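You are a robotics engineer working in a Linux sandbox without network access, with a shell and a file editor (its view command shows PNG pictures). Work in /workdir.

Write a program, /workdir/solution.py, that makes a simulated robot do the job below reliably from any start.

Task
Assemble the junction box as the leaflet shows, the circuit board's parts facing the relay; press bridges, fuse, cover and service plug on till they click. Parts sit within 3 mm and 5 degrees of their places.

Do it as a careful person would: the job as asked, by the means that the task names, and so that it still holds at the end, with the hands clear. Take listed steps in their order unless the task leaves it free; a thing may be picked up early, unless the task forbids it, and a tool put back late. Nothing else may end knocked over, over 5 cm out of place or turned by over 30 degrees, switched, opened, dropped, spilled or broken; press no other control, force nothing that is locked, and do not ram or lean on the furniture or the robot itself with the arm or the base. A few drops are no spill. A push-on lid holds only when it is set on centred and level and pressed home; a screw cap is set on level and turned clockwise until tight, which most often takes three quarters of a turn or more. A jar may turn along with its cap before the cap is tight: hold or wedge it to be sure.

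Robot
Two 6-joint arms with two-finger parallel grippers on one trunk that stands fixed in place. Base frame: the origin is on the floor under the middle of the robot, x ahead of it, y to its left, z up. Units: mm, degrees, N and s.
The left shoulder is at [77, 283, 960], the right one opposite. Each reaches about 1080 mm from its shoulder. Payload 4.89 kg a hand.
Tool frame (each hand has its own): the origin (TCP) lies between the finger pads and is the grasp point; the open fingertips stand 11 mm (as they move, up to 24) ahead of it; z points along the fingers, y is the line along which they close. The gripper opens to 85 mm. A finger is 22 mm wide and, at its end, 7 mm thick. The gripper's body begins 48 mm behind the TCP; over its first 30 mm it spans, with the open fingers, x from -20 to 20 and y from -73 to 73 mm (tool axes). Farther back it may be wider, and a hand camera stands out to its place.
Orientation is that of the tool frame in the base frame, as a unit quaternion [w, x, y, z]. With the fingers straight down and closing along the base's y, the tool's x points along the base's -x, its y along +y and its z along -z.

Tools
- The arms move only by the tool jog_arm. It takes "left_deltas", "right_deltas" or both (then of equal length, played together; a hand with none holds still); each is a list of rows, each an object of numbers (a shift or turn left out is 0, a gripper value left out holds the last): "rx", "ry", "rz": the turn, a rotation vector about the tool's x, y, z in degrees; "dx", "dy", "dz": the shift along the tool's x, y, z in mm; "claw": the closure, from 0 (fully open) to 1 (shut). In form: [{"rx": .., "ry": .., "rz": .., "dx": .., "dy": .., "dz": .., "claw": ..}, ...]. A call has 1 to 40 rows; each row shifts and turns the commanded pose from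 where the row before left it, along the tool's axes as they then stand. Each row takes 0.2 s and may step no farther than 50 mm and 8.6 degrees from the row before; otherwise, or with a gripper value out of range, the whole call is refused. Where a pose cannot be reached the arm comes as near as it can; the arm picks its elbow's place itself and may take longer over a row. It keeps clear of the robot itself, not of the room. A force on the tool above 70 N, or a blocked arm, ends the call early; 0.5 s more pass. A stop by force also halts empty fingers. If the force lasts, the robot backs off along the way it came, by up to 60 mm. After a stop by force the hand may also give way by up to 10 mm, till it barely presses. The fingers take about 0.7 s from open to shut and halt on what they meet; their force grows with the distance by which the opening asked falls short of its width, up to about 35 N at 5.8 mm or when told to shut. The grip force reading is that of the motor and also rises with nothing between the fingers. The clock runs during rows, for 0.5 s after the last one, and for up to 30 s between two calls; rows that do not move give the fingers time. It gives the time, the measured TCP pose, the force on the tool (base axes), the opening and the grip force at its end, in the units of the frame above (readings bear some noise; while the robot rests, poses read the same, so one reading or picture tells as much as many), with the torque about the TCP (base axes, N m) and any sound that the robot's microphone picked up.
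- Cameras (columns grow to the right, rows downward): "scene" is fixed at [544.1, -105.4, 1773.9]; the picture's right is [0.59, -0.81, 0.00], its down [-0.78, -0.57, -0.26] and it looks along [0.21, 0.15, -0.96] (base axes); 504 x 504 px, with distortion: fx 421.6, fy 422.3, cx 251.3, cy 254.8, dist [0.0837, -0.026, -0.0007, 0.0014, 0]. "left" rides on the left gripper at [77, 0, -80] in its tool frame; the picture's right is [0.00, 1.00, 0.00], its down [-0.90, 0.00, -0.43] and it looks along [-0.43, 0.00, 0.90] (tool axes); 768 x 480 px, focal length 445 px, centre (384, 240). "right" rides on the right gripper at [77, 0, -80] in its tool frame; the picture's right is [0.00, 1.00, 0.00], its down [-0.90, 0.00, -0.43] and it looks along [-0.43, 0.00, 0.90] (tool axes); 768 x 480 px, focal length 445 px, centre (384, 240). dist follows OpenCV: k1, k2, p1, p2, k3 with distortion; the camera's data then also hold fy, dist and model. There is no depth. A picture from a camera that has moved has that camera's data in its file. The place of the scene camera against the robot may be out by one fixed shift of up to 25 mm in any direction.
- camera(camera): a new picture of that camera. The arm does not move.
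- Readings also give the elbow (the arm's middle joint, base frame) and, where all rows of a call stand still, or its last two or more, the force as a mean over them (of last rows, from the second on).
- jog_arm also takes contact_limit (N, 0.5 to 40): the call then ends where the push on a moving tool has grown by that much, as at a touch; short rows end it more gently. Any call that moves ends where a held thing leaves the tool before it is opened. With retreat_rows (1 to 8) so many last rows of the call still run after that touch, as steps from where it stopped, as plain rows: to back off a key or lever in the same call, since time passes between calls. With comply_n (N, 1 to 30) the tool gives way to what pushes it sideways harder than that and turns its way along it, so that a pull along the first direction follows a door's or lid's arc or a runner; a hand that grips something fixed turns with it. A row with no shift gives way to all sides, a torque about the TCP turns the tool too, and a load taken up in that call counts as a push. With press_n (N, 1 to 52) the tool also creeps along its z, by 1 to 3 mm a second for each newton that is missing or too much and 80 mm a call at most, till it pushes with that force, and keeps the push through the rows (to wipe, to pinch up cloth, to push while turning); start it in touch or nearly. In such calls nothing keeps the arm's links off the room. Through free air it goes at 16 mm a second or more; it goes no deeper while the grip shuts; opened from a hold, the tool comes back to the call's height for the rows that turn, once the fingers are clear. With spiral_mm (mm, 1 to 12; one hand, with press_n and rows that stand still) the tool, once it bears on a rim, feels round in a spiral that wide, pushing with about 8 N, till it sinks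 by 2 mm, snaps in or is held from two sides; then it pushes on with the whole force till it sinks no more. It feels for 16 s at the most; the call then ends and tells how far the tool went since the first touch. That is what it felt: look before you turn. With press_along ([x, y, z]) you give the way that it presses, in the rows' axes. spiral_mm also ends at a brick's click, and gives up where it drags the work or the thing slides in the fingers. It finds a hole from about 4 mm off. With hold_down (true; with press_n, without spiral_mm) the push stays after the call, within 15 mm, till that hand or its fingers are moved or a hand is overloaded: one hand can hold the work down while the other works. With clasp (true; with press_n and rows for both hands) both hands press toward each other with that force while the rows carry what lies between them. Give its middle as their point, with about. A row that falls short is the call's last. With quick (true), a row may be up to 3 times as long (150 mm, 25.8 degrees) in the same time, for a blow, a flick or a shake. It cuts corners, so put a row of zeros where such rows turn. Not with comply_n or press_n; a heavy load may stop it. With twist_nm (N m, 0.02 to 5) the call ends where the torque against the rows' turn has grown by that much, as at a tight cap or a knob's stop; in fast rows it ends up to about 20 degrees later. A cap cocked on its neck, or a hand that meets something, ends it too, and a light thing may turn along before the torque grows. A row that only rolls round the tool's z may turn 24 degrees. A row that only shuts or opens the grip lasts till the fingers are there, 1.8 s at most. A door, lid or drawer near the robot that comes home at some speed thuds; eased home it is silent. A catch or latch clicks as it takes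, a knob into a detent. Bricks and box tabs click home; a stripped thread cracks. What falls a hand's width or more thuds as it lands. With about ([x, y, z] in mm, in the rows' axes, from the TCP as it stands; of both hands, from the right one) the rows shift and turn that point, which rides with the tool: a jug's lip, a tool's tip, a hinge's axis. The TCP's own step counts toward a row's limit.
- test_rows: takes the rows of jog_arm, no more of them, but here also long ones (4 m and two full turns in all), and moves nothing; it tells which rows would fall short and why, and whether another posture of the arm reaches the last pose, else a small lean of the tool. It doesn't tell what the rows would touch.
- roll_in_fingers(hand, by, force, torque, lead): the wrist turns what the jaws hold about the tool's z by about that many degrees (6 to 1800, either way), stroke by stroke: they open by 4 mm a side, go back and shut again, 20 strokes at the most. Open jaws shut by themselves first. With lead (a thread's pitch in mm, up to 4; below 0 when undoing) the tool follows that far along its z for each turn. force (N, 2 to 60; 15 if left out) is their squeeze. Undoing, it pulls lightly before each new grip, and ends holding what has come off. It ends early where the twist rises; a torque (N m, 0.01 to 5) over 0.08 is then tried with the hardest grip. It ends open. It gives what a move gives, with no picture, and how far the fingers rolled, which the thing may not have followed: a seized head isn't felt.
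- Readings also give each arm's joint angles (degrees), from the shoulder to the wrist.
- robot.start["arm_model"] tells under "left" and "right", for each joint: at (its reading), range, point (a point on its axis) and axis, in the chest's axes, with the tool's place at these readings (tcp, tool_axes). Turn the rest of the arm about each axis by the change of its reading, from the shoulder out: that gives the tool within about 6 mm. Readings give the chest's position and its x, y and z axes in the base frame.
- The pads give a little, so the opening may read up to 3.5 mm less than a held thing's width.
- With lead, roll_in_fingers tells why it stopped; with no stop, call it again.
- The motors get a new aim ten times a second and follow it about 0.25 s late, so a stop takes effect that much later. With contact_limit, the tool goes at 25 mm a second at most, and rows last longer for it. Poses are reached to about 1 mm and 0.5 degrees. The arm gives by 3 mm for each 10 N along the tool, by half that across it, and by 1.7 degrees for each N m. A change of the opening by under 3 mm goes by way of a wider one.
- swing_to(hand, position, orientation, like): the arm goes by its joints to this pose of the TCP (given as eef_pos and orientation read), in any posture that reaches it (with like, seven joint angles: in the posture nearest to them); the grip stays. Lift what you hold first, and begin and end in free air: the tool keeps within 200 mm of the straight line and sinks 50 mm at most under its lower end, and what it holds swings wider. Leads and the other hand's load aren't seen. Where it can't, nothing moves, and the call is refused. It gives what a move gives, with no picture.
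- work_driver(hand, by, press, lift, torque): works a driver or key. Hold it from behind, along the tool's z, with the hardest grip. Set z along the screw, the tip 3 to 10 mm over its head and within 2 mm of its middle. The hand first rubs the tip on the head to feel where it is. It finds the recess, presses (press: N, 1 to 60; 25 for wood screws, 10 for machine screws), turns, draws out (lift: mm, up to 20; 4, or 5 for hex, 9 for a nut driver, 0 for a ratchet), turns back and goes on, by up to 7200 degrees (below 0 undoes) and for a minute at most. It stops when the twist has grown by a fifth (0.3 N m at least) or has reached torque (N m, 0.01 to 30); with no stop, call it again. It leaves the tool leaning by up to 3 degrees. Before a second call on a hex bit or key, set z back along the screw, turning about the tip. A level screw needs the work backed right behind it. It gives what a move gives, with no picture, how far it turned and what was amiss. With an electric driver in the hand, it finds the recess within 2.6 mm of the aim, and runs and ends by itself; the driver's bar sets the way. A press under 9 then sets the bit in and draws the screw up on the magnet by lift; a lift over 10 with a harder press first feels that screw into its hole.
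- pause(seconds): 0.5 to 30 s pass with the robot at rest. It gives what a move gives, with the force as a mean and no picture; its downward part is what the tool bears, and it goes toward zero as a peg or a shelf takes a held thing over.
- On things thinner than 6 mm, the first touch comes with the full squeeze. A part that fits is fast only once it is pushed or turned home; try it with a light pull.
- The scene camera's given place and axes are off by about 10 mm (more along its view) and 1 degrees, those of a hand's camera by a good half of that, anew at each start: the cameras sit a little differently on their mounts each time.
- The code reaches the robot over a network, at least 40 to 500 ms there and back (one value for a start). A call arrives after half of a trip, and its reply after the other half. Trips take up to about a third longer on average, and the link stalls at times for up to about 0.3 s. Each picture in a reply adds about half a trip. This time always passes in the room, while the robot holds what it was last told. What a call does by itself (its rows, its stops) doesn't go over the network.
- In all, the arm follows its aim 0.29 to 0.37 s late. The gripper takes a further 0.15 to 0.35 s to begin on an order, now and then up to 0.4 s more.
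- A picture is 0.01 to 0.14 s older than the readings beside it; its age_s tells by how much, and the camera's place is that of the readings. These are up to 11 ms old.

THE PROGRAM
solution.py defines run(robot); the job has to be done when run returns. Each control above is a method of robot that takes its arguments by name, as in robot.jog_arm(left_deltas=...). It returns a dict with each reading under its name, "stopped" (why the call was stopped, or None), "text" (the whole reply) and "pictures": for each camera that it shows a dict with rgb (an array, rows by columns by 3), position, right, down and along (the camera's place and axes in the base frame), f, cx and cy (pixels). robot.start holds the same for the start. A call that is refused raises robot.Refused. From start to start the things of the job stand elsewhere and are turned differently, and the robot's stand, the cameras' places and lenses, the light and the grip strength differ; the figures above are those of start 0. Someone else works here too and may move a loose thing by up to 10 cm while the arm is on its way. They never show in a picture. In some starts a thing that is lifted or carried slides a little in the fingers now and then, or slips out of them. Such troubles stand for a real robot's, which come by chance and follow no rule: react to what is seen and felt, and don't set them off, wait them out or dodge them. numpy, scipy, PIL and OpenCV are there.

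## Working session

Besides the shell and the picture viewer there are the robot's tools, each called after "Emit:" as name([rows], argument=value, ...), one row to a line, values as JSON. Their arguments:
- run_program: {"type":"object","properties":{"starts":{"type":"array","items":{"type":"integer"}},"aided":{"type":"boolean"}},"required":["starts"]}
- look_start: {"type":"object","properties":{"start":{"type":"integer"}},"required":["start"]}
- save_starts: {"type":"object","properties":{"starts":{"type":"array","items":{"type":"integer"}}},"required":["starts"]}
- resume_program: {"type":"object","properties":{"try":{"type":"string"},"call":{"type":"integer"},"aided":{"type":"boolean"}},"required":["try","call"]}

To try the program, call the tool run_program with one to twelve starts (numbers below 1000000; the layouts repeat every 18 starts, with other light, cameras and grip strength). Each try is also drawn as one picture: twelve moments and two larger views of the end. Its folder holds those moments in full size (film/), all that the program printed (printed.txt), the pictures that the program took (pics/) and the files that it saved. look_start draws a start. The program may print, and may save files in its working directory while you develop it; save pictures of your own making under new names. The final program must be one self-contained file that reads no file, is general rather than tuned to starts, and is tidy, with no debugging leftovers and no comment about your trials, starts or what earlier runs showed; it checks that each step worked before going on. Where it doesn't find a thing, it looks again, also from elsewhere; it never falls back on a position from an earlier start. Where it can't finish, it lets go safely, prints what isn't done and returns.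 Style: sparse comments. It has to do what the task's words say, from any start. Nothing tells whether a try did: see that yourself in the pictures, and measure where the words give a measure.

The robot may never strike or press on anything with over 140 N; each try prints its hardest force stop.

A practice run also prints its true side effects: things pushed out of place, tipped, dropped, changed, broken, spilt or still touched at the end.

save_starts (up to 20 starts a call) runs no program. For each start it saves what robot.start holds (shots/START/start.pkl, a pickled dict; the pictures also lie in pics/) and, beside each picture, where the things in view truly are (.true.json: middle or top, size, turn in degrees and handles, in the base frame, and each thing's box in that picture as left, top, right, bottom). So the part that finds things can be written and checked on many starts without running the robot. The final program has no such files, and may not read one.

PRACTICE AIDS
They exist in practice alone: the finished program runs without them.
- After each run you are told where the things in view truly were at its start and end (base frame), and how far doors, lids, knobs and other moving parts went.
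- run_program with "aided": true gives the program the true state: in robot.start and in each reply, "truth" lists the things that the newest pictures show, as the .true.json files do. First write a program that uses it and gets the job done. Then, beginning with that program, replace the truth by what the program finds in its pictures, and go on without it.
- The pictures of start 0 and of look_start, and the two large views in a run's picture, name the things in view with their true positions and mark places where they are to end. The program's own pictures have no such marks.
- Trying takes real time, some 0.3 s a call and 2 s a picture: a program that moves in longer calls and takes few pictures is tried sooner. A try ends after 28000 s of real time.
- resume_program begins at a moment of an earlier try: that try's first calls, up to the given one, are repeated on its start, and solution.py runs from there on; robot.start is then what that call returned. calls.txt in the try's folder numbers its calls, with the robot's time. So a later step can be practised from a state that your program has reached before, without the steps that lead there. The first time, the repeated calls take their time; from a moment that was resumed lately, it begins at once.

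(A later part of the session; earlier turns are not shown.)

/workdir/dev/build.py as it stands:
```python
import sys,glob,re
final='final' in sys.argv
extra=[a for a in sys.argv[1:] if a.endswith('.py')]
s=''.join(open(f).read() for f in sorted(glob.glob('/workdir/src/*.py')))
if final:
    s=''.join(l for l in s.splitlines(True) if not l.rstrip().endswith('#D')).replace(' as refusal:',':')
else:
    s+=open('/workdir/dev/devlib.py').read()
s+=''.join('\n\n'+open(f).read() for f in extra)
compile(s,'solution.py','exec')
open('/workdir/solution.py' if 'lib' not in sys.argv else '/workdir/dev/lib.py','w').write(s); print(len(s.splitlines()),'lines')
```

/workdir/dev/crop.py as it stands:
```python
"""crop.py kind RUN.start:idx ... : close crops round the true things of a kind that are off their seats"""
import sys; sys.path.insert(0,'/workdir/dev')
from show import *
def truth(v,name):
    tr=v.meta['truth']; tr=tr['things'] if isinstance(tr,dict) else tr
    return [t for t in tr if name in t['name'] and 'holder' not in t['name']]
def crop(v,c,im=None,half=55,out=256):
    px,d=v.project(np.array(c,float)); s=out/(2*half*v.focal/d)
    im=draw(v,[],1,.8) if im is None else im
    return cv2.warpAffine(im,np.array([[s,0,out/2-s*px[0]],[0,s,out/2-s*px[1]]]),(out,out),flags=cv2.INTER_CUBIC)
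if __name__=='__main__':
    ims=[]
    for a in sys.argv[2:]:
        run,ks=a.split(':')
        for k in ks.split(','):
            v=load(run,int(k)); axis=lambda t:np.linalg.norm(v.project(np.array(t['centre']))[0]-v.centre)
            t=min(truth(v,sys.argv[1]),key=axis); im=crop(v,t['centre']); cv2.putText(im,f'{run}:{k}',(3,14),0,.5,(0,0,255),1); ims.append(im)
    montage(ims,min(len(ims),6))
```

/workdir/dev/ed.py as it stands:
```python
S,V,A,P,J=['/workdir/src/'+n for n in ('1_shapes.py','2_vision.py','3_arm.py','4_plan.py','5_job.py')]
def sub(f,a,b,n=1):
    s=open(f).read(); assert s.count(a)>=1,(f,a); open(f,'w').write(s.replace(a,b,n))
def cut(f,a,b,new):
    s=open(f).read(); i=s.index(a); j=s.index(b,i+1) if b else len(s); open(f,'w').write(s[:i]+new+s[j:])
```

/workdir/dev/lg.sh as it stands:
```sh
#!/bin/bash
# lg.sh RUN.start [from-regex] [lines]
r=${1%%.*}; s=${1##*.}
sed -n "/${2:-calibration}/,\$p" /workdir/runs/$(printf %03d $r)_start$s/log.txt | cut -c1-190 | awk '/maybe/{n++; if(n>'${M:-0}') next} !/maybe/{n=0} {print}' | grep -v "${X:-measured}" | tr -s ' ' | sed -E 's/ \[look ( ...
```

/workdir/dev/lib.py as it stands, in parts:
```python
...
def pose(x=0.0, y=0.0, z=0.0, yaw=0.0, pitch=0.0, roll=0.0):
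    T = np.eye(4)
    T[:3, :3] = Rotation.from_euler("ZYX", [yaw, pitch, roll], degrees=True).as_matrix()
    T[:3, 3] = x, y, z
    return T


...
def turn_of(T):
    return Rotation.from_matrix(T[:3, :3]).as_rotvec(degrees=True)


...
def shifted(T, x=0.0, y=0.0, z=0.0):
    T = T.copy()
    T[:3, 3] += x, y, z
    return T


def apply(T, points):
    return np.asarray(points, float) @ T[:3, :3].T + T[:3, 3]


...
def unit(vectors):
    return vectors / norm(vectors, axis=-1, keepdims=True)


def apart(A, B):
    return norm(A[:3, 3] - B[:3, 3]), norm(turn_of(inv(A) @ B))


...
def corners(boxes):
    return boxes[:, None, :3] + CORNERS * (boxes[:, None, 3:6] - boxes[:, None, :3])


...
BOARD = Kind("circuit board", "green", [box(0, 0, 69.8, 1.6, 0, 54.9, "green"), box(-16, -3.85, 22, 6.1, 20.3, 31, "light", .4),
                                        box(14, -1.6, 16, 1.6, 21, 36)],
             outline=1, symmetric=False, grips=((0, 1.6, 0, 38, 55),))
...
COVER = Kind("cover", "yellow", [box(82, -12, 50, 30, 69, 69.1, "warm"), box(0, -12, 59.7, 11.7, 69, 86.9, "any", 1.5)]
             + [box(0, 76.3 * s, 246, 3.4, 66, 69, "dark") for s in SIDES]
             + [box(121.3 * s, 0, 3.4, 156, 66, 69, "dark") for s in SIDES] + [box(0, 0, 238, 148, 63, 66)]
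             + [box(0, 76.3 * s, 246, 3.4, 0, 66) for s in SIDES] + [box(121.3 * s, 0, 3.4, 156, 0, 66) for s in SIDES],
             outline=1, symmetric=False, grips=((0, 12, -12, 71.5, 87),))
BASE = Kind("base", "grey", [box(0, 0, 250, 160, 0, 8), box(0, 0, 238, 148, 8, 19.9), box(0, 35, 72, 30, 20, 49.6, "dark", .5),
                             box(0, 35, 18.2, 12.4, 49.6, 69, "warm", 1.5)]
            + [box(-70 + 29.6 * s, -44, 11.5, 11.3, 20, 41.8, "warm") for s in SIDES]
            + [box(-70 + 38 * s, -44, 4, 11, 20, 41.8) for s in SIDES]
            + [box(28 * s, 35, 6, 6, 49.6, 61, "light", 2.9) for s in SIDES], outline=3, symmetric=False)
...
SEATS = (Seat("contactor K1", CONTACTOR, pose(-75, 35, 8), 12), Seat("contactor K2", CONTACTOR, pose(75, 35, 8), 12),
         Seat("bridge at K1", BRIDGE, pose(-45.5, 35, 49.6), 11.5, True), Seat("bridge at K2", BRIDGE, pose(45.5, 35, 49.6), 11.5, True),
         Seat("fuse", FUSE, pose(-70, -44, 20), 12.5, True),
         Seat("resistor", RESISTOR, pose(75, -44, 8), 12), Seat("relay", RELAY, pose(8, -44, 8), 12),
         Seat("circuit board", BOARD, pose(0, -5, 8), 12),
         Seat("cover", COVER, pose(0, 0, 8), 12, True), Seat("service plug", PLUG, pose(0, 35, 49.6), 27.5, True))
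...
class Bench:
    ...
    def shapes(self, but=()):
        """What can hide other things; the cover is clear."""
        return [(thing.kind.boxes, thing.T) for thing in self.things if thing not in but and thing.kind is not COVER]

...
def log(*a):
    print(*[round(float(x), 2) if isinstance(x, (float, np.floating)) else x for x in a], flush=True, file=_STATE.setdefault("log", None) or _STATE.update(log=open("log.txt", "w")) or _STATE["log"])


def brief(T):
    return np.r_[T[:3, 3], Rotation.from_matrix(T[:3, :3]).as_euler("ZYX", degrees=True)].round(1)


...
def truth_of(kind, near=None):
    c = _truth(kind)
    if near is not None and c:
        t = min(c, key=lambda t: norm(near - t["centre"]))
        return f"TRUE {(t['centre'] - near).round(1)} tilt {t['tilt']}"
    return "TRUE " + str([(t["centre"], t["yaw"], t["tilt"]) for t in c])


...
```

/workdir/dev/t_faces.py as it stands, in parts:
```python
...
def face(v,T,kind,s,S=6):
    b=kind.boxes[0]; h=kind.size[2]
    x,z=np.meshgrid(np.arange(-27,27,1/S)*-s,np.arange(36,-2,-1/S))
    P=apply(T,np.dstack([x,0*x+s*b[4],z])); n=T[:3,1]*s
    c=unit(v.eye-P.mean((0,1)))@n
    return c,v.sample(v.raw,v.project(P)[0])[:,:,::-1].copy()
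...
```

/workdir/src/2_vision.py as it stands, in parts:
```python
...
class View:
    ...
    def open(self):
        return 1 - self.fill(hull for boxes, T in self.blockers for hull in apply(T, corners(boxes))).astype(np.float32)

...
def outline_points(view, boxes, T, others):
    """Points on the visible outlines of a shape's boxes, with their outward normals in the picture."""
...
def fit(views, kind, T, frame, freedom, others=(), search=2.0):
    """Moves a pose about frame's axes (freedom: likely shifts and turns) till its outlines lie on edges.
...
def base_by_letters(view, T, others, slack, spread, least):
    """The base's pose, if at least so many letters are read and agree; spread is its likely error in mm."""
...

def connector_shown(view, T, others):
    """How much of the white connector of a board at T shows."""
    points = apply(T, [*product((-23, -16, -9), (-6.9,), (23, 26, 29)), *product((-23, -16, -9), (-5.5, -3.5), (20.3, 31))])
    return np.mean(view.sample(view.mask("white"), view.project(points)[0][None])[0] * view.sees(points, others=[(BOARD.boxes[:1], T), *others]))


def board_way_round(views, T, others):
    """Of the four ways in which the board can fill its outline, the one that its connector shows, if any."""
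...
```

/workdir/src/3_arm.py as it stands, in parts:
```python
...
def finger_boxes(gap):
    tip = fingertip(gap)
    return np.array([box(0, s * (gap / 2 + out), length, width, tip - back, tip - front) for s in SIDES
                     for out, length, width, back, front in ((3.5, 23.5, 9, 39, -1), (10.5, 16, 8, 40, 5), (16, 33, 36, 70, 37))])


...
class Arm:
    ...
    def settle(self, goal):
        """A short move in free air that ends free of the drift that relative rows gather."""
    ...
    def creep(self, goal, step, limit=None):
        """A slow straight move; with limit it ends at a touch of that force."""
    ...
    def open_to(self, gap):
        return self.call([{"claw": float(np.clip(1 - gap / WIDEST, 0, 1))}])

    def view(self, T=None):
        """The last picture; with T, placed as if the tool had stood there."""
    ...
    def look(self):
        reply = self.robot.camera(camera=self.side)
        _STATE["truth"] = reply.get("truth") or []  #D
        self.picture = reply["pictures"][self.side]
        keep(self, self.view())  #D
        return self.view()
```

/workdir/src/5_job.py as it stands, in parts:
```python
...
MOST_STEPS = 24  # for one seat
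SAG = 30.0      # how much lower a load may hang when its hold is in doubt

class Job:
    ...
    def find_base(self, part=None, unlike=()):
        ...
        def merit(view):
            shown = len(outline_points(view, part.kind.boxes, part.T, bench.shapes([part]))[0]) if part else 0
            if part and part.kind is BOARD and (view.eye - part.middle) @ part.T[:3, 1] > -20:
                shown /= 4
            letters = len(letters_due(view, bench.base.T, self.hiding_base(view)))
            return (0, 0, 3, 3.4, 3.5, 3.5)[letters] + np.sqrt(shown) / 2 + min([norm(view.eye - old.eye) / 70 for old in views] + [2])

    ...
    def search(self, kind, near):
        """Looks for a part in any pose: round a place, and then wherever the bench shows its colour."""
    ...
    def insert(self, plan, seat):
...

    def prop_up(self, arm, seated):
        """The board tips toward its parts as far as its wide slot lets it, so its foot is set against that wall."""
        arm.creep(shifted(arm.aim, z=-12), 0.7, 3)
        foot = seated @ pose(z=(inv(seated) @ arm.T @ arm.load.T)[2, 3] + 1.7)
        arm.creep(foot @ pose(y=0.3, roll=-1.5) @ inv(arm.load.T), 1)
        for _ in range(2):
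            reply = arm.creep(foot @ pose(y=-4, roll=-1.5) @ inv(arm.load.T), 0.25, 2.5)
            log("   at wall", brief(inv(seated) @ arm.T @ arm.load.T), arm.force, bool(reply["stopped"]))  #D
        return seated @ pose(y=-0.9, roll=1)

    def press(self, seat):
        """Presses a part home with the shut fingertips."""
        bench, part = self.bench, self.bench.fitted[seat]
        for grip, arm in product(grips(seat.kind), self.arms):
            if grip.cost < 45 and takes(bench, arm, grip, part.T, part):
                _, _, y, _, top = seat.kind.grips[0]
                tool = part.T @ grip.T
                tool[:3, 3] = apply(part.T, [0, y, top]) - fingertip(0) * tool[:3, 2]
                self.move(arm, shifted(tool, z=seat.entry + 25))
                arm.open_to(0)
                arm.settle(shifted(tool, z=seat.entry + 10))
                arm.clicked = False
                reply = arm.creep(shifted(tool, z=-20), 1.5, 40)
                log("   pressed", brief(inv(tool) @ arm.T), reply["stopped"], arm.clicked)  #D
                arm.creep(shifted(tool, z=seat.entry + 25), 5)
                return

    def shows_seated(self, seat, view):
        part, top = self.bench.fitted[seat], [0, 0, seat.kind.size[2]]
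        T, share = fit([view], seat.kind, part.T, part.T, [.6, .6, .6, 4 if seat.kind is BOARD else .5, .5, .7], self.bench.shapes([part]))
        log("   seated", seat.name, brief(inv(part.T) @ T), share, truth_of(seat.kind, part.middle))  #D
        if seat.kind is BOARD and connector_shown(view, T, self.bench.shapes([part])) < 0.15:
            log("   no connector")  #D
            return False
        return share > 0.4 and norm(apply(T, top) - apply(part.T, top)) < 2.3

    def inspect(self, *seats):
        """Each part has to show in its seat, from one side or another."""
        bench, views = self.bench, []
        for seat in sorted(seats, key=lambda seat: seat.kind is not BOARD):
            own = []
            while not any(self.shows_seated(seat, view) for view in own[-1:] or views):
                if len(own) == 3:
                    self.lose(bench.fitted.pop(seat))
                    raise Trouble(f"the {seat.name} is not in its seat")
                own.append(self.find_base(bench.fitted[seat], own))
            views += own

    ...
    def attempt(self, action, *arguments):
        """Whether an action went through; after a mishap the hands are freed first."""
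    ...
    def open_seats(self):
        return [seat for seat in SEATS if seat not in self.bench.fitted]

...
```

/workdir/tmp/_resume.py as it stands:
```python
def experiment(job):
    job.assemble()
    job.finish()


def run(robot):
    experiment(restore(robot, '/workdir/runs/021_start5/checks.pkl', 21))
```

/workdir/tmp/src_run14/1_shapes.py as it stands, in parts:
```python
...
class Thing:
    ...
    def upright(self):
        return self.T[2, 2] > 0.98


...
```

```bash
cd /workdir
cat dev/resume.py; python3 dev/resume.py 27.12 | tail -8; cat dev/devlib.py | head -120 | grep -n "def \|_STATE" | head -30; ls tmp/*.py | head -30
```

```text
"""resume.py RUN.start [k [experiment.py]]: lists checkpoints, or builds solution.py to go on from checkpoint k"""
import sys,glob,pickle,subprocess
r,_,st=sys.argv[1].partition('.'); d=glob.glob(f"/workdir/runs/{int(r):03d}_start{st or '*'}")[0]
C=pickle.load(open(d+'/checks.pkl','rb')); calls=[(int(l.split()[0]),float(l.split()[1]),l.split()[3]) for l in open(d+'/calls.txt') if l[0].isdigit()]
def call(c):
    k=min((abs(t-c['clock']),n) for n,t,w in calls if w!='camera')[1]
    return k
if len(sys.argv)<3:
    for k,c in enumerate(C): print(k,c['name'],'clock',c['clock'],'call',call(c),'looks',c['looks'])
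else:
    k=int(sys.argv[2]); body=open(sys.argv[3]).read() if len(sys.argv)>3 else 'def experiment(job):\n    job.assemble()\n    job.finish()\n'
    open('/workdir/tmp/_resume.py','w').write(body+f'\n\ndef run(robot):\n    experiment(restore(robot, {d+"/checks.pkl"!r}, {k}))\n')
    subprocess.run(['python3','/workdir/dev/build.py','/workdir/tmp/_resume.py']+['/workdir/dev/chaos.py']*('CH' in __import__('os').environ))
    print(d.split('/')[-1],C[k]['name'],'call',call(C[k]))
4 bridge at K1 clock 324.9 call 107 looks 41
5 bridge at K2 clock 378.4 call 127 looks 47
6 fuse clock 434.8 call 149 looks 53
7 resistor clock 485.7 call 171 looks 60
8 relay clock 545.3 call 193 looks 66
9 circuit board clock 595.0 call 215 looks 72
10 cover clock 680.7 call 249 looks 82
11 service plug clock 754.0 call 276 looks 91
4:_STATE = {"n": 0, "meta": [], "robot": None, "truth": {}}
8:def log(*a):
9:    print(*[round(float(x), 2) if isinstance(x, (float, np.floating)) else x for x in a], flush=True, file=_STATE.setdefault("log", None) or _STATE.update(log=open("log.txt", "w")) or _STATE["log"])
12:def brief(T):
16:def log_things(bench):
21:def keep(arm, view):
22:    job = _STATE.get("job")
23:    _STATE["meta"].append(dict(side=arm.side, given=view.given, mount=arm.mount, tool=view.tool, gap=arm.gap, focal=view.focal,
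26:                               truth=_STATE["truth"], things=job and [(t.kind.name, t.T, t.score) for t in job.bench.things]))
27:    log(f"      [look {len(_STATE['meta']) - 1} at {arm.readings['clock']}]")
28:    _pk.dump(_STATE["meta"], open("meta.pkl", "wb"))
31:def _truth(kind):
32:    tr = _STATE["truth"]
37:def truth_of(kind, near=None):
45:def truth_held(arm):
55:def checkpoint(job, name):
60:    _STATE.setdefault("checks", []).append(dict(
61:        name=name, clock=job.arms[0].readings["clock"], looks=len(_STATE["meta"]), outline=b.outline, floor=b.floor, base=pack(b.base), loose=[pack(t) for t in b.loose],
64:        start={k: v for k, v in _STATE.setdefault("start", job.arms[0].robot.start).items() if k in ("arm_model", "chest position")}))
65:    _pk.dump(_STATE["checks"], open("checks.pkl", "wb"))
68:def restore(robot, path, k):
74:        def __getattr__(self, name):
tmp/_resume.py
tmp/chaos_cfg.py
tmp/e_edge.py
tmp/old_job.py
tmp/t_meet.py
tmp/x.py
tmp/x_board.py
```

```bash
cd /workdir && dev/lg.sh 27.12 '^circuit' 16; grep -n "def truth_of" -A12 solution.py; grep -n "def truth_held" -A14 solution.py
```

```text
circuit board left grip 0 direct [ 922.7 259.6 744.1 -105.9 0. 3.4]
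#74 #75  gap 1.8 force [-0.1 -0.1 0.5] off [ 0.7 -0. -0. 0.1 -0.1 -0.1]
#76  lifted None 1.8 [-0.4 0.1 -0.1]
#77  hold 0.0 0.9 [0.9] TRUE [0.6 1.2 3.1] tilt 4
#78  hold 0.0 0.9 [0.9] TRUE [0.4 0.9 3. ] tilt 0
 hover base None 0
 down [-0.1 0.4 -2.4 0.1 0.2 0.2] [0.2 0.1 0.1] 1.8 None
 at wall [-0.5 -0.1 -0.5 0.2 -0.1 -1.5] [1.3 0.5 0.4] True
 at wall [-0.5 -0.1 -0.6 0.2 -0. -1.2] [0.4 0. 0.2] True
#79  base [-0.4 0.1 0. 0.3 0. 0. ] 3
 seated circuit board [-0.2 0. -0.3 -0.1 -0.1 7.5] 0.72 TRUE [-1.6 -0.1 -0.5] tilt 9
#80  base [-0.1 0.2 0. -0.1 0. 0. ] 3
 seated circuit board [-0.3 0.3 -0.1 0. -0. 8. ] 0.6 TRUE [-1.7 -0.2 -0.5] tilt 9
#81  base [ 0.5 -0.2 0. -0.2 0. 0. ] 3
 seated circuit board [ 0. -1. -0.1 0.3 -0. 0.6] 0.68 TRUE [-1.7 0.3 -0.5] tilt 9
#82  base [-0.5 0.1 0. 0.2 0. 0. ] 3
2088:def truth_of(kind, near=None):
2089-    c = _truth(kind)
2090-    if near is not None and c:
2091-        t = min(c, key=lambda t: norm(near - t["centre"]))
2092-        return f"TRUE {(t['centre'] - near).round(1)} tilt {t['tilt']}"
2093-    return "TRUE " + str([(t["centre"], t["yaw"], t["tilt"]) for t in c])
2094-
2095-
2096-def truth_held(arm):
2097-    return truth_of(arm.load.kind, apply(arm.view().tool @ arm.load.T, arm.load.kind.middle))
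2098-
2099-
2100-Arm.force = property(lambda self: np.array(self.readings[self.side + "_ft_force"]))
2096:def truth_held(arm):
2097-    return truth_of(arm.load.kind, apply(arm.view().tool @ arm.load.T, arm.load.kind.middle))
2098-
2099-
2100-Arm.force = property(lambda self: np.array(self.readings[self.side + "_ft_force"]))
2101-
2102-
2103-_KINDS = {k.name: k for k in (CONTACTOR, BRIDGE, FUSE, RESISTOR, RELAY, BOARD, PLUG, COVER, BASE, HOLDER, EMPTY_HOLDER, LEAFLET)}
2104-
2105-
2106-def checkpoint(job, name):
2107-    b = job.bench
2108-    pack = lambda t: (t.kind.name, t.T, t.score, t.blur)
2109-    if any(a.load for a in job.arms):
2110-        return
```

```bash
cd /workdir && PYTHONPATH=dev python3 - <<'E'
from ed import *
cut(J,'    def prop_up(self, arm, seated):','    def press(self, seat):','''    def prop_up(self, arm, seated):
        """The board tips toward its parts as far as its wide slot lets it, unless its foot stands against that wall.

        Loose fingers rock its top away, which levers the foot there, and bring it back upright."""
        arm.creep(shifted(arm.aim, z=-12), 0.7, 3)
        arm.open_to(7)
        tool = inv(seated) @ arm.T
        tip = apply(tool, corners(finger_boxes(arm.gap)))[..., 2].min() + 1
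        for y, limit in ((tip * np.tan(np.radians(11)) - SLOT / 2 + arm.gap / 2, 4), (0.3 - arm.gap / 2, None)):
            reply = arm.creep(seated @ shifted(tool, y=y - tool[1, 3]), 1, limit)
            log("   rocked", round(y, 1), (inv(seated) @ arm.T)[:3, 3].round(1), arm.gap, round(tip, 1), arm.force, bool(reply["stopped"]))  #D
        return seated @ pose(y=-0.9, roll=1)

''')
sub(J,'''SAG = 30.0 ''','''SLOT = 3.6      # the width of the board's slot
SAG = 30.0 ''')
E
cat > tmp/e_rock.py <<'E'
def experiment(job):
    plain = job.prop_up
    def loop(arm, seated):
        load = arm.load
        for k, err in enumerate((0, 0, 1, -1, 1.5, -1.5, 0, 1, -1, 0, .5, -.5, 2, -2)):
            T = plain(arm, seated @ pose(y=err))
            arm.open_to(13)
            arm.look()
            print("err", err, truth_of(BOARD, apply(seated, BOARD.middle)))
            arm.settle(seated @ inv(load.T))
            arm.open_to(0)
            arm.creep(shifted(arm.aim, z=4), 2)
        return plain(arm, seated)
    job.prop_up = loop
    job.attempt(job.step, job.open_seats()[0])
E
python3 dev/resume.py 27.12 9 tmp/e_rock.py
```

```text
2161 lines
027_start12 circuit board call 215
```

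Emit:
resume_program(try="027_start12", call=215, aided=true)

```text
start 12: the program ran to its end; ended at 884 s after 155 calls; force stops 0; side effects: none; picture: runs/028_start12/film.png
truly, at the start (base frame, mm): junction box base middle [753.0, -15.0, 775.0], turned -77.0 degrees; black contactor middle [807.0, -447.0, 766.0], turned 134.0 degrees; black contactor middle [890.0, -316.0, 766.0], turned 105.0 degrees; blue relay middle [702.0, -190.0, 757.0], turned 146.0 degrees; gold resistor middle [890.0, -370.0, 754.0], turned 6.0 degrees; green circuit board middle [919.0, 261.0, 771.0], turned -105.0 degrees; white fuse middle [916.0, 11.0, 755.0], turned 103.0 degrees; copper bridge middle [785.0, -220.0, 749.0], turned -180.0 degrees; copper bridge middle [710.0, -247.0, 749.0], turned 151.0 degrees; clear cover middle [738.0, 252.0, 783.0], turned 163.0 degrees; orange service plug middle [606.0, -33.0, 765.0], turned 109.0 degrees
truly, at the end (base frame, mm): junction box base middle [753.0, -16.0, 775.0], turned -77.0 degrees; black contactor middle [770.0, 64.0, 774.0], turned 103.0 degrees; black contactor middle [804.0, -82.0, 774.0], turned 103.0 degrees; blue relay middle [712.0, -34.0, 765.0], turned 103.0 degrees; gold resistor middle [727.0, -100.0, 762.0], turned 103.0 degrees; green circuit board middle [744.0, -19.0, 775.0], turned -77.0 degrees; white fuse middle [695.0, 42.0, 775.0], turned 103.0 degrees; copper bridge middle [777.0, 36.0, 800.0], turned -77.0 degrees; copper bridge middle [798.0, -53.0, 800.0], turned 103.0 degrees; clear cover middle [738.0, 252.0, 783.0], turned 163.0 degrees; board holder middle [922.0, 260.0, 748.0], turned -105.0 degrees; leaflet middle [1089.0, 71.0, 873.0], turned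 -95.0 degrees
err 0 TRUE [ 0.1  0.  -0.6] tilt 0
err 0 TRUE [ 0.1  0.  -0.6] tilt 1
err 1 TRUE [ 0.1  0.  -0.6] tilt 1
err -1 TRUE [-0.9  0.  -0.6] tilt 2
err 1.5 TRUE [ 0.1  0.  -0.6] tilt 1
err -1.5 TRUE [-2.9  0.  -0.6] tilt 9
err 0 TRUE [ 0.1  0.  -0.6] tilt 1
err 1 TRUE [ 0.1  0.  -0.6] tilt 1
err -1 TRUE [-0.9  0.  -0.6] tilt 2
err 0 TRUE [-0.9  0.  -0.6] tilt 3
err 0.5 TRUE [ 0.1  0.  -0.6] tilt 1
err -0.5 TRUE [-0.9  0.  -0.6] tilt 3
err 2 TRUE [ 0.1  0.  -0.6] tilt 1
err -2 TRUE [-0.9  0.  -0.6] tilt 3
```

```bash
cd /workdir; grep -E "rocked|seated" runs/028_start12/log.txt | tr -s ' ' | cut -c1-110
```

```text
 rocked 8.7 [-0.3 9.3 60.3] 7.1 35.7 [-0.9 0. 0.8] False
 rocked -3.3 [-0.4 -2.5 59. ] 7.0 35.7 [ 0. -0.1 0.3] False
 rocked 9.3 [ 0. 8.6 62.6] 7.4 38.1 [-0.6 -0.4 -0.5] False
 rocked -3.4 [-0.9 -2.9 62.4] 7.4 38.1 [-0.8 0.6 0.2] False
 rocked 9.2 [-0.1 8.9 61.6] 7.2 38.0 [-0.3 -0.4 0.7] False
 rocked -3.3 [ 0.1 -3. 62.3] 7.2 38.0 [-0.1 -0.4 0.4] False
 rocked 8.5 [-0.4 8.3 61.5] 5.9 38.0 [-0.1 -0.8 -0.5] False
 rocked -2.7 [ 0.2 -2.3 62.5] 5.9 38.0 [0.3 0.4 0.2] False
 rocked 8.7 [ 0.3 8.1 61.5] 6.2 38.1 [-1.5 0.1 1.5] False
 rocked -2.8 [ 0.6 -3.6 62.1] 6.2 38.1 [-0.1 0. -0.1] False
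 rocked 9.2 [-1.5 10. 62.6] 7.2 37.9 [-0.2 -0.5 0.2] False
 rocked -3.3 [-0.8 -3.6 62.6] 7.2 37.9 [0.6 0.2 0.7] False
 rocked 9.1 [ 0.9 8. 62.9] 6.8 38.7 [-0.2 0.2 0. ] False
 rocked -3.1 [ 0.5 -2.9 63.5] 6.8 38.7 [-0.2 -0.6 -0.5] False
 rocked 8.7 [ 0.1 9.2 62. ] 6.2 38.0 [-1.8 -2.2 0.7] False
 rocked -2.8 [-0. -2.7 62.8] 6.2 38.0 [-0.1 -0.3 0.6] False
 rocked 8.9 [-0.2 9.3 61.1] 6.9 37.5 [-0.4 0.1 -0.3] False
 rocked -3.2 [-0.1 -2.5 62.2] 6.9 37.5 [-0.9 -1. 0.3] False
 rocked 8.7 [ 1.3 8.9 62.1] 6.2 38.0 [-0.2 0.3 0.5] False
 rocked -2.8 [-0. -3.5 63.2] 6.2 38.0 [-1.1 -0.4 -0.7] False
 rocked 9.0 [-0.1 9.3 62.4] 6.8 38.0 [ 0.5 0. -0.4] False
 rocked -3.1 [-0.5 -3.5 62.9] 6.8 38.0 [-0.1 -0.4 0. ] False
 rocked 8.7 [-0.2 8.2 62.8] 6.1 38.2 [-0.2 0.4 -0.1] False
 rocked -2.8 [-0.1 -3.2 62.5] 6.1 38.2 [-0.4 0.3 -0.2] False
 rocked 8.7 [-0.8 9.1 62.8] 6.6 38.2 [-2.2 -1.3 -0.1] False
 rocked -2.8 [ 0.5 -3.2 62.2] 6.3 38.2 [-0.3 -0.1 0. ] False
 rocked 9.1 [-1.1 9. 62.2] 6.9 38.2 [-0.4 0.1 0.6] False
 rocked -3.2 [-1.2 -2.1 62. ] 6.9 38.2 [ 0.1 -0.2 0.2] False
 rocked 9.6 [-0.9 10.1 62.5] 8.1 37.7 [ 0.2 -0.4 0.4] False
 rocked -3.8 [-0.8 -4. 62.4] 8.1 37.7 [-1.1 0. 0. ] False
 seated circuit board [ 0.2 0.7 0.1 -0.2 0. 2.5] 0.88 TRUE [ 0.6 -0. -0.5] tilt 2
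```

```bash
cd /workdir && PYTHONPATH=dev python3 - <<'E'
from ed import *
sub(J,'np.radians(11)) - SLOT / 2 + arm.gap / 2, 4), (0.3 - arm.gap / 2, None))','np.radians(14)) - SLOT / 2 + arm.gap / 2, 3), (0.9 - arm.gap / 2, None))')
E
python3 dev/build.py lib >/dev/null; python3 dev/crop.py circuit 27.12:79,80,81 27.33:68,69,70,71,72,82,83,84 27.15:$(dev/lg.sh 27.15 '^circuit' 14 | grep -o '#[0-9]*  base' | grep -o '[0-9]*' | head -1)
```

```text
(no output)
```

View /workdir/tmp/a.png

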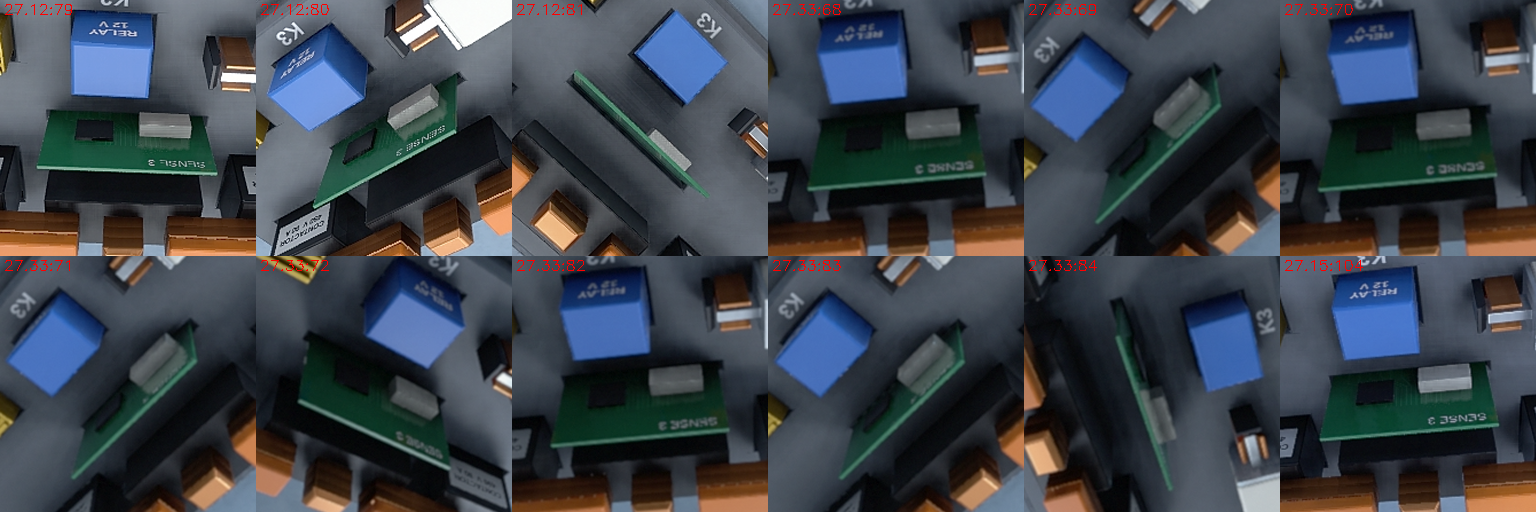

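```bash
cd /workdir && cat dev/show.py | head -24; cat > dev/t_lean.py <<'E'
import sys,re,glob,pickle; sys.path.insert(0,'/workdir/dev')
from crop import *
R=[]
for d in sorted(glob.glob('/workdir/runs/02[5-9]_start*')+glob.glob('/workdir/runs/0[3-9]*_start*')):
    r,s=map(int,re.findall(r'(\d+)_start(\d+)',d)[0]); k=None; n=0
    L=open(d+'/log.txt').read().split('\n'); ks=[]
    for l in L:
        if m:=re.search(r'look (\d+) at',l): k=int(m[1])
        if 'seated circuit' in l and k not in ks: ks.append(k)
    for k in ks[:9]:
        v=load(f'{r}.{s}',k); t=truth(v,'circuit')
        if not t: continue
        base=next(x for x in v.things if x.kind is BASE); part=min((x for x in v.things if x.kind is BOARD),key=lambda x:norm(x.middle-base.middle))
        others=[(x.kind.boxes,x.T) for x in v.things if x is not part and x.kind is not COVER]
        B=base_by_letters(v,base.T,[(x.kind.boxes,x.T) for x in v.things if x is not base and x.kind is not COVER],5,5,2)
        if B is None: continue
        home=B@SEATS[7].T@pose(y=-1); facing=-unit(v.eye-apply(home,BOARD.middle))@home[:3,1]
        T,share=fit([v],BOARD,home,home@pose(z=12),[.6,.3,.4,4,.3,.5],others)
        top=apply(inv(home)@T,[0,0,55])
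        R.append((t[0]['tilt'],round(float(facing),2),round(share,2),round(float(top[1]),1),f'{r}.{s}:{k}'))
for tilt in sorted({r[0] for r in R}):
    print(tilt,' '.join(f'{r[3]}({r[2]})' for r in R if r[0]==tilt and r[1]>.2),'|| edge-on',' '.join(f'{r[3]}({r[2]},f{r[1]})' for r in R if r[0]==tilt and r[1]<=.2))
E
OMP_NUM_THREADS=1 python3 dev/t_lean.py
```

```text
"""show.py RUN [o] idx... : montage of looks (o = overlay model)"""
import sys,glob,pickle,os
sys.path.insert(0,os.path.dirname(__file__))
from lib import *
KINDS={k.name:k for k in (CONTACTOR,BRIDGE,FUSE,RESISTOR,RELAY,BOARD,PLUG,COVER,BASE,HOLDER,EMPTY_HOLDER,LEAFLET)}
_c={}
def load(run,k):
    r,_,st=str(run).partition("."); d=glob.glob(f"/workdir/runs/{int(r):03d}_start{st or chr(42)}")[0]
    if d not in _c: _c[d]=(pickle.load(open(d+'/meta.pkl','rb')),[f for f in sorted(glob.glob(d+'/pics/*.png'),key=lambda f:int(os.path.basename(f).split('_')[0])) if not os.path.basename(f).startswith('000')])
    meta,files=_c[d]; m=meta[k]; G=m['given']
    pic=dict(rgb=cv2.imread(files[k+len(files)-len(meta)])[:,:,::-1],right=G[:3,0],down=G[:3,1],along=G[:3,2],position=G[:3,3],f=m['focal'],cx=384,cy=240)
    mount=m['mount']
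    if (mount==np.eye(4)).all(): mount=next((x['mount'] for x in meta if x['side']==m['side'] and (x['mount']!=np.eye(4)).any()),mount)
    C=np.median([inv(x['tool'])@x['given'] for x in meta if x['side']==m['side']],0); v=View(pic,mount); v.tool=G@inv(C); v.gap=m['gap']; v.blockers=[(finger_boxes(m['gap']),v.tool)]; v.meta=m
    v.things=[Thing(KINDS[n],T,s) for n,T,s in m['things'] or []]; v.held=m['held'] and Thing(KINDS[m['held'][0]],m['held'][1])
    return v
def draw(v,things,S=1,gamma=1):
    im=cv2.resize((255*(v.rgb/255)**gamma).astype(np.uint8)[:,:,::-1].copy(),None,fx=S,fy=S,interpolation=cv2.INTER_CUBIC)
    for t,c in things:
        for h in hulls(t):
            px,d=v.project(h)
            if d.min()>15: cv2.polylines(im,[cv2.convexHull((((px+.5)*S-.5)*16).round().astype(np.int32))],True,c,1,cv2.LINE_AA,4)
    return im
def montage(ims,cols,out='/workdir/tmp/a.png'):
1 -2.0(0.78) -1.9(0.78) -1.9(0.9) -2.2(0.82) -2.0(0.88) -2.4(0.96) -2.2(0.68) -2.2(0.7) -2.0(0.8) -2.0(0.8) -2.1(0.76) -2.2(0.76) -1.5(0.78) -2.1(0.77) -2.0(0.91) -2.1(0.87) -1.5(0.76) -1.3(0.55) -1.5(0.74) -2.2(0.7) -1.4(0.36) -2.0(0.7) -1.4(0.32) -1.9(0.54) -2.1(0.73) -1.4(0.37) -2.1(0.7) || edge-on -1.7(0.15,f0.1)
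2 -2.8(0.84) -2.8(0.84) -3.0(0.88) -3.0(0.89) -2.4(0.83) -2.4(0.83) -3.3(0.71) -2.7(0.73) -3.4(0.72) -2.8(0.79) -2.6(0.59) -3.0(0.75) -2.1(0.88) -2.1(0.87) -2.6(0.88) || edge-on 
3 -4.1(0.93) -4.0(0.79) -1.6(0.89) -4.0(0.73) -4.1(0.7) -3.8(0.73) -4.1(0.87) || edge-on -1.7(0.86,f0.17) -1.2(0.26,f0.13) -1.5(0.88,f0.18) -1.5(0.88,f0.18)
5 -5.5(0.93) -5.2(0.91) -5.6(0.92) -5.1(0.91) || edge-on -2.7(0.76,f0.11) -2.7(0.87,f0.11)
9 -8.2(0.82) -8.1(0.84) -5.9(0.48) -8.2(0.95) -8.2(0.92) -8.2(0.95) -8.2(0.91) -7.3(0.87) -7.9(0.8) -6.7(0.65) -8.1(0.65) -7.9(0.79) -7.6(0.7) || edge-on -2.3(0.6,f0.11) -2.3(0.67,f0.11)
```

```bash
cd /workdir && PYTHONPATH=dev python3 - <<'E'
from ed import *
cut(J,'    def shows_seated(self, seat, view):','    def inspect(self, *seats):','''    def shows_seated(self, seat, view):
        part, top = self.bench.fitted[seat], [0, 0, seat.kind.size[2]]
        others, freedom = self.bench.shapes([part]), [.6, .3, .4, 4, .3, .5] if seat.kind is BOARD else [.6, .6, .6, .5, .5, .7]
        T, share = fit([view], seat.kind, part.T, part.T @ pose(z=seat.entry), freedom, others)
        log("   seated", seat.name, brief(inv(part.T) @ T), share, truth_of(seat.kind, part.middle))  #D
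        if seat.kind is BOARD:
            way = board_way_round([view], T, others)
            if not tells_of(view, part) or (way is not None and apart(way, T)[1] > 90):
                return False
        return share > 0.4 and norm(apply(T, top) - apply(part.T, top)) < 2.3

''')
sub(J,'''            shown = len(outline_points(view, part.kind.boxes, part.T, bench.shapes([part]))[0]) if part else 0
            if part and part.kind is BOARD and (view.eye - part.middle) @ part.T[:3, 1] > -20:
                shown /= 4
''','''            shown = len(outline_points(view, part.kind.boxes, part.T, bench.shapes([part]))[0]) if part and tells_of(view, part) else 0
''')
sub(J,'''            if seat.kind is thing.kind and seat not in bench.fitted and norm(off[:2, 3]) < 2.5 and norm(turn_of(off)) < 4 \\
''','''            if seat.kind is thing.kind is not BOARD and seat not in bench.fitted and norm(off[:2, 3]) < 2.5 and norm(turn_of(off)) < 4 \\
''')
sub(J,'return seated @ pose(y=-0.9, roll=1)','return seated @ pose(y=-1, roll=1)')
sub(V,'''def connector_shown(view, T, others):''','''def tells_of(view, thing):
    """Whether a picture can tell how a part sits: the board has to show its face."""
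    return thing.kind is not BOARD or unit(thing.middle - view.eye) @ thing.T[:3, 1] > 0.25


def connector_shown(view, T, others):''')
E
python3 dev/resume.py 27.26 | grep circuit
```

```text
9 circuit board clock 696.4 call 237 looks 82
10 circuit board clock 783.7 call 271 looks 92
11 circuit board clock 817.9 call 283 looks 97
```

```bash
cd /workdir && python3 dev/resume.py 27.26 9 tmp/e_rock.py
```

```text
2166 lines
027_start26 circuit board call 237
```

Emit:
resume_program(try="027_start26", call=237, aided=true)

```text
start 26: the program ran to its end; ended at 1023 s after 156 calls; force stops 0; side effects: none; picture: runs/029_start26/film.png
truly, at the start (base frame, mm): junction box base middle [750.0, -45.0, 775.0], turned -70.0 degrees; black contactor middle [951.0, -160.0, 766.0], turned -10.0 degrees; black contactor middle [808.0, -274.0, 766.0], turned 154.0 degrees; blue relay middle [957.0, -333.0, 757.0], turned 105.0 degrees; gold resistor middle [738.0, -453.0, 754.0], turned -88.0 degrees; green circuit board middle [929.0, 248.0, 771.0], turned -104.0 degrees; white fuse middle [726.0, -272.0, 755.0], turned 53.0 degrees; copper bridge middle [603.0, -136.0, 749.0], turned 81.0 degrees; copper bridge middle [616.0, -251.0, 749.0], turned -62.0 degrees; clear cover middle [775.0, 263.0, 783.0], turned -105.0 degrees; orange service plug middle [622.0, 275.0, 765.0], turned 30.0 degrees; board holder middle [934.0, 246.0, 748.0], turned -104.0 degrees
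truly, at the end (base frame, mm): junction box base middle [750.0, -45.0, 775.0], turned -69.0 degrees; black contactor middle [810.0, -102.0, 774.0], turned -69.0 degrees; black contactor middle [757.0, 38.0, 774.0], turned 111.0 degrees; blue relay middle [712.0, -67.0, 765.0], turned 111.0 degrees; gold resistor middle [736.0, -130.0, 762.0], turned -69.0 degrees; green circuit board middle [742.0, -49.0, 775.0], turned -69.0 degrees; white fuse middle [685.0, 5.0, 775.0], turned 111.0 degrees; copper bridge middle [767.0, 10.0, 800.0], turned 111.0 degrees; copper bridge middle [799.0, -75.0, 800.0], turned -69.0 degrees; clear cover middle [775.0, 263.0, 783.0], turned -105.0 degrees; orange service plug middle [622.0, 275.0, 765.0], turned 30.0 degrees; leaflet middle [1095.0, 61.0, 873.0], turned -91.0 degrees; board holder middle [934.0, 246.0, 748.0], turned -104.0 degrees
err 0 TRUE [-0.7 -0.9 -1.7] tilt 1
err 0 TRUE [-0.7 -0.9 -1.7] tilt 1
err 1 TRUE [-0.7 -1.9 -1.7] tilt 1
err -1 TRUE [-0.7 -1.9 -1.7] tilt 1
err 1.5 TRUE [-0.7 -1.9 -1.7] tilt 1
err -1.5 TRUE [-0.7 -1.9 -1.7] tilt 1
err 0 TRUE [-0.7 -1.9 -1.7] tilt 1
err 1 TRUE [-0.7 -1.9 -1.7] tilt 1
err -1 TRUE [-1.7 -0.9 -1.7] tilt 3
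err 0 TRUE [-0.7 -0.9 -1.7] tilt 1
err 0.5 TRUE [-0.7 -0.9 -1.7] tilt 1
err -0.5 TRUE [-0.7 -0.9 -1.7] tilt 1
err 2 TRUE [-0.7 -0.9 -1.7] tilt 1
err -2 TRUE [-0.7 -1.9 -1.7] tilt 2
```

```bash
cd /workdir && grep -E "rocked|seated|way round" runs/029_start26/log.txt | tr -s ' ' | cut -c1-90 | paste - - | cut -c1-170
```

```text
 way round [0. 0. 0.99 0. ]	 rocked 10.6 [-0.6 9.8 61.4] 6.2 37.9 [-0.8 -0.1 0.9] True
 rocked -2.1 [-0.4 -2.4 61.5] 5.7 37.9 [ 0.3 -0.6 -0.2] False	 rocked 10.9 [-1.2 10.2 61.7] 6.3 38.4 [-3.5 -2.4 -0.3] False
 rocked -2.2 [-1.1 -2.1 62. ] 5.8 38.4 [-0.4 0.1 0.4] False	 rocked 11.3 [-1.7 9.3 63.4] 7.1 38.7 [-1.4 -0.4 0.7] True
 rocked -2.6 [-1.9 -2.2 63.1] 6.7 38.7 [-0.8 -0.9 0. ] False	 rocked 10.8 [-1.1 10.1 62.7] 6.2 38.5 [-0.8 -0.2 -1. ] False
 rocked -2.1 [-1.8 -2.1 62.7] 5.9 38.5 [ 0.2 -0.6 -0.1] False	 rocked 10.9 [-1.7 8.8 62.8] 6.8 38.4 [-2.2 -0.7 -0.1] True
 rocked -2.2 [-1.4 -1.6 62.5] 6.4 38.4 [ 0.5 -0.1 0.1] False	 rocked 10.9 [-1.9 9.8 62.3] 6.5 38.0 [-0.1 -0.4 0.7] False
 rocked -2.4 [-0.8 -2.1 62.6] 6.5 38.0 [-0.3 0. -0.4] False	 rocked 10.8 [-1.5 9.9 62.2] 6.5 38.4 [-2.2 -1. 0.6] False
 rocked -2.1 [-0.5 -1.6 61.8] 6.1 38.4 [ 0. 0. -0.2] False	 rocked 11.7 [-0.1 9.6 61.4] 8.1 38.1 [-2.9 0. 0.6] True
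 rocked -3.1 [-0.8 -3. 61.8] 8.1 38.1 [ 0.2 0.2 -0.3] False	 rocked 11.2 [-1.6 10.1 62.3] 6.8 38.6 [-0.3 -0.1 -0.5] False
 rocked -2.5 [-1.4 -3.4 63.2] 6.8 38.6 [0.4 0. 0.5] False	 rocked 11.0 [-1.1 9.8 62.7] 6.8 38.7 [-1.6 -0.2 0. ] False
 rocked -2.2 [-2.1 -2. 63.1] 6.2 38.7 [ 0. -0.8 -0.4] False	 rocked 11.4 [-1. 10.7 63.3] 7.6 38.7 [-1.9 -2. 0.4] False
 rocked -2.7 [-0.6 -1.9 63.3] 7.0 38.7 [0.6 0.5 0.2] False	 rocked 10.7 [-1.6 9.8 62.8] 6.3 38.0 [-1.6 -1.3 0.3] False
 rocked -2.1 [-0.8 -2.5 63.6] 5.8 38.0 [-0.8 0.9 -0.2] False	 rocked 10.6 [-1.6 8.2 62. ] 6.4 38.3 [-1.3 -0.2 -0.2] True
 rocked -2.0 [-1.3 -1.5 61.4] 6.1 38.3 [-0.4 -0.2 0.3] False	 rocked 11.6 [-1.7 11.8 62.2] 8.2 38.6 [-1.5 -1.2 0.2] False
 rocked -2.9 [-1. -3. 62.5] 7.6 38.6 [ 0.1 -0.3 0.7] False	 rocked 11.6 [-0.9 11.2 62.1] 8.2 38.1 [-2. -0.9 1.1] False
 rocked -3.0 [-1.1 -3.2 62. ] 8.1 38.1 [-0.4 1.1 -0.3] False	 seated circuit board [ 0.5 0.5 0.1 -0.3 0.1 1.3] 0.63 TRUE [ 0.3 -0.5 -1.6] tilt 1
 way round [0.35 0. 0. 0. ]	
```

```bash
cd /workdir; python3 dev/build.py; cat > dev/sum.py <<'E'
"""sum.py RUN: per start: troubles, last board tilt, last lines"""
import sys,glob,re
for d in sorted(glob.glob(f'/workdir/runs/{int(sys.argv[1]):03d}_start*'),key=lambda d:int(d.split('start')[1])):
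    L=open(d+'/log.txt').read().split('\n')
    last={}
    for l in L:
        if m:=re.search(r'seated (.*?) \[.*TRUE \[(.*)\] tilt (\d+)',l): last[m[1]]=(max(abs(float(x)) for x in m[2].split()),int(m[3]))
    odd={k:v for k,v in last.items() if v[0]>2.5 or v[1]>2}
    print(d.split('start')[1],'n',len(last),'board',last.get('circuit board'),'odd',odd,'clicks',sum('snap' in l for l in L),'pressed',sum('pressed' in l for l in L),'troubles',sum('TROUBLE' in l for l in L))
E
```

```text
2145 lines
```

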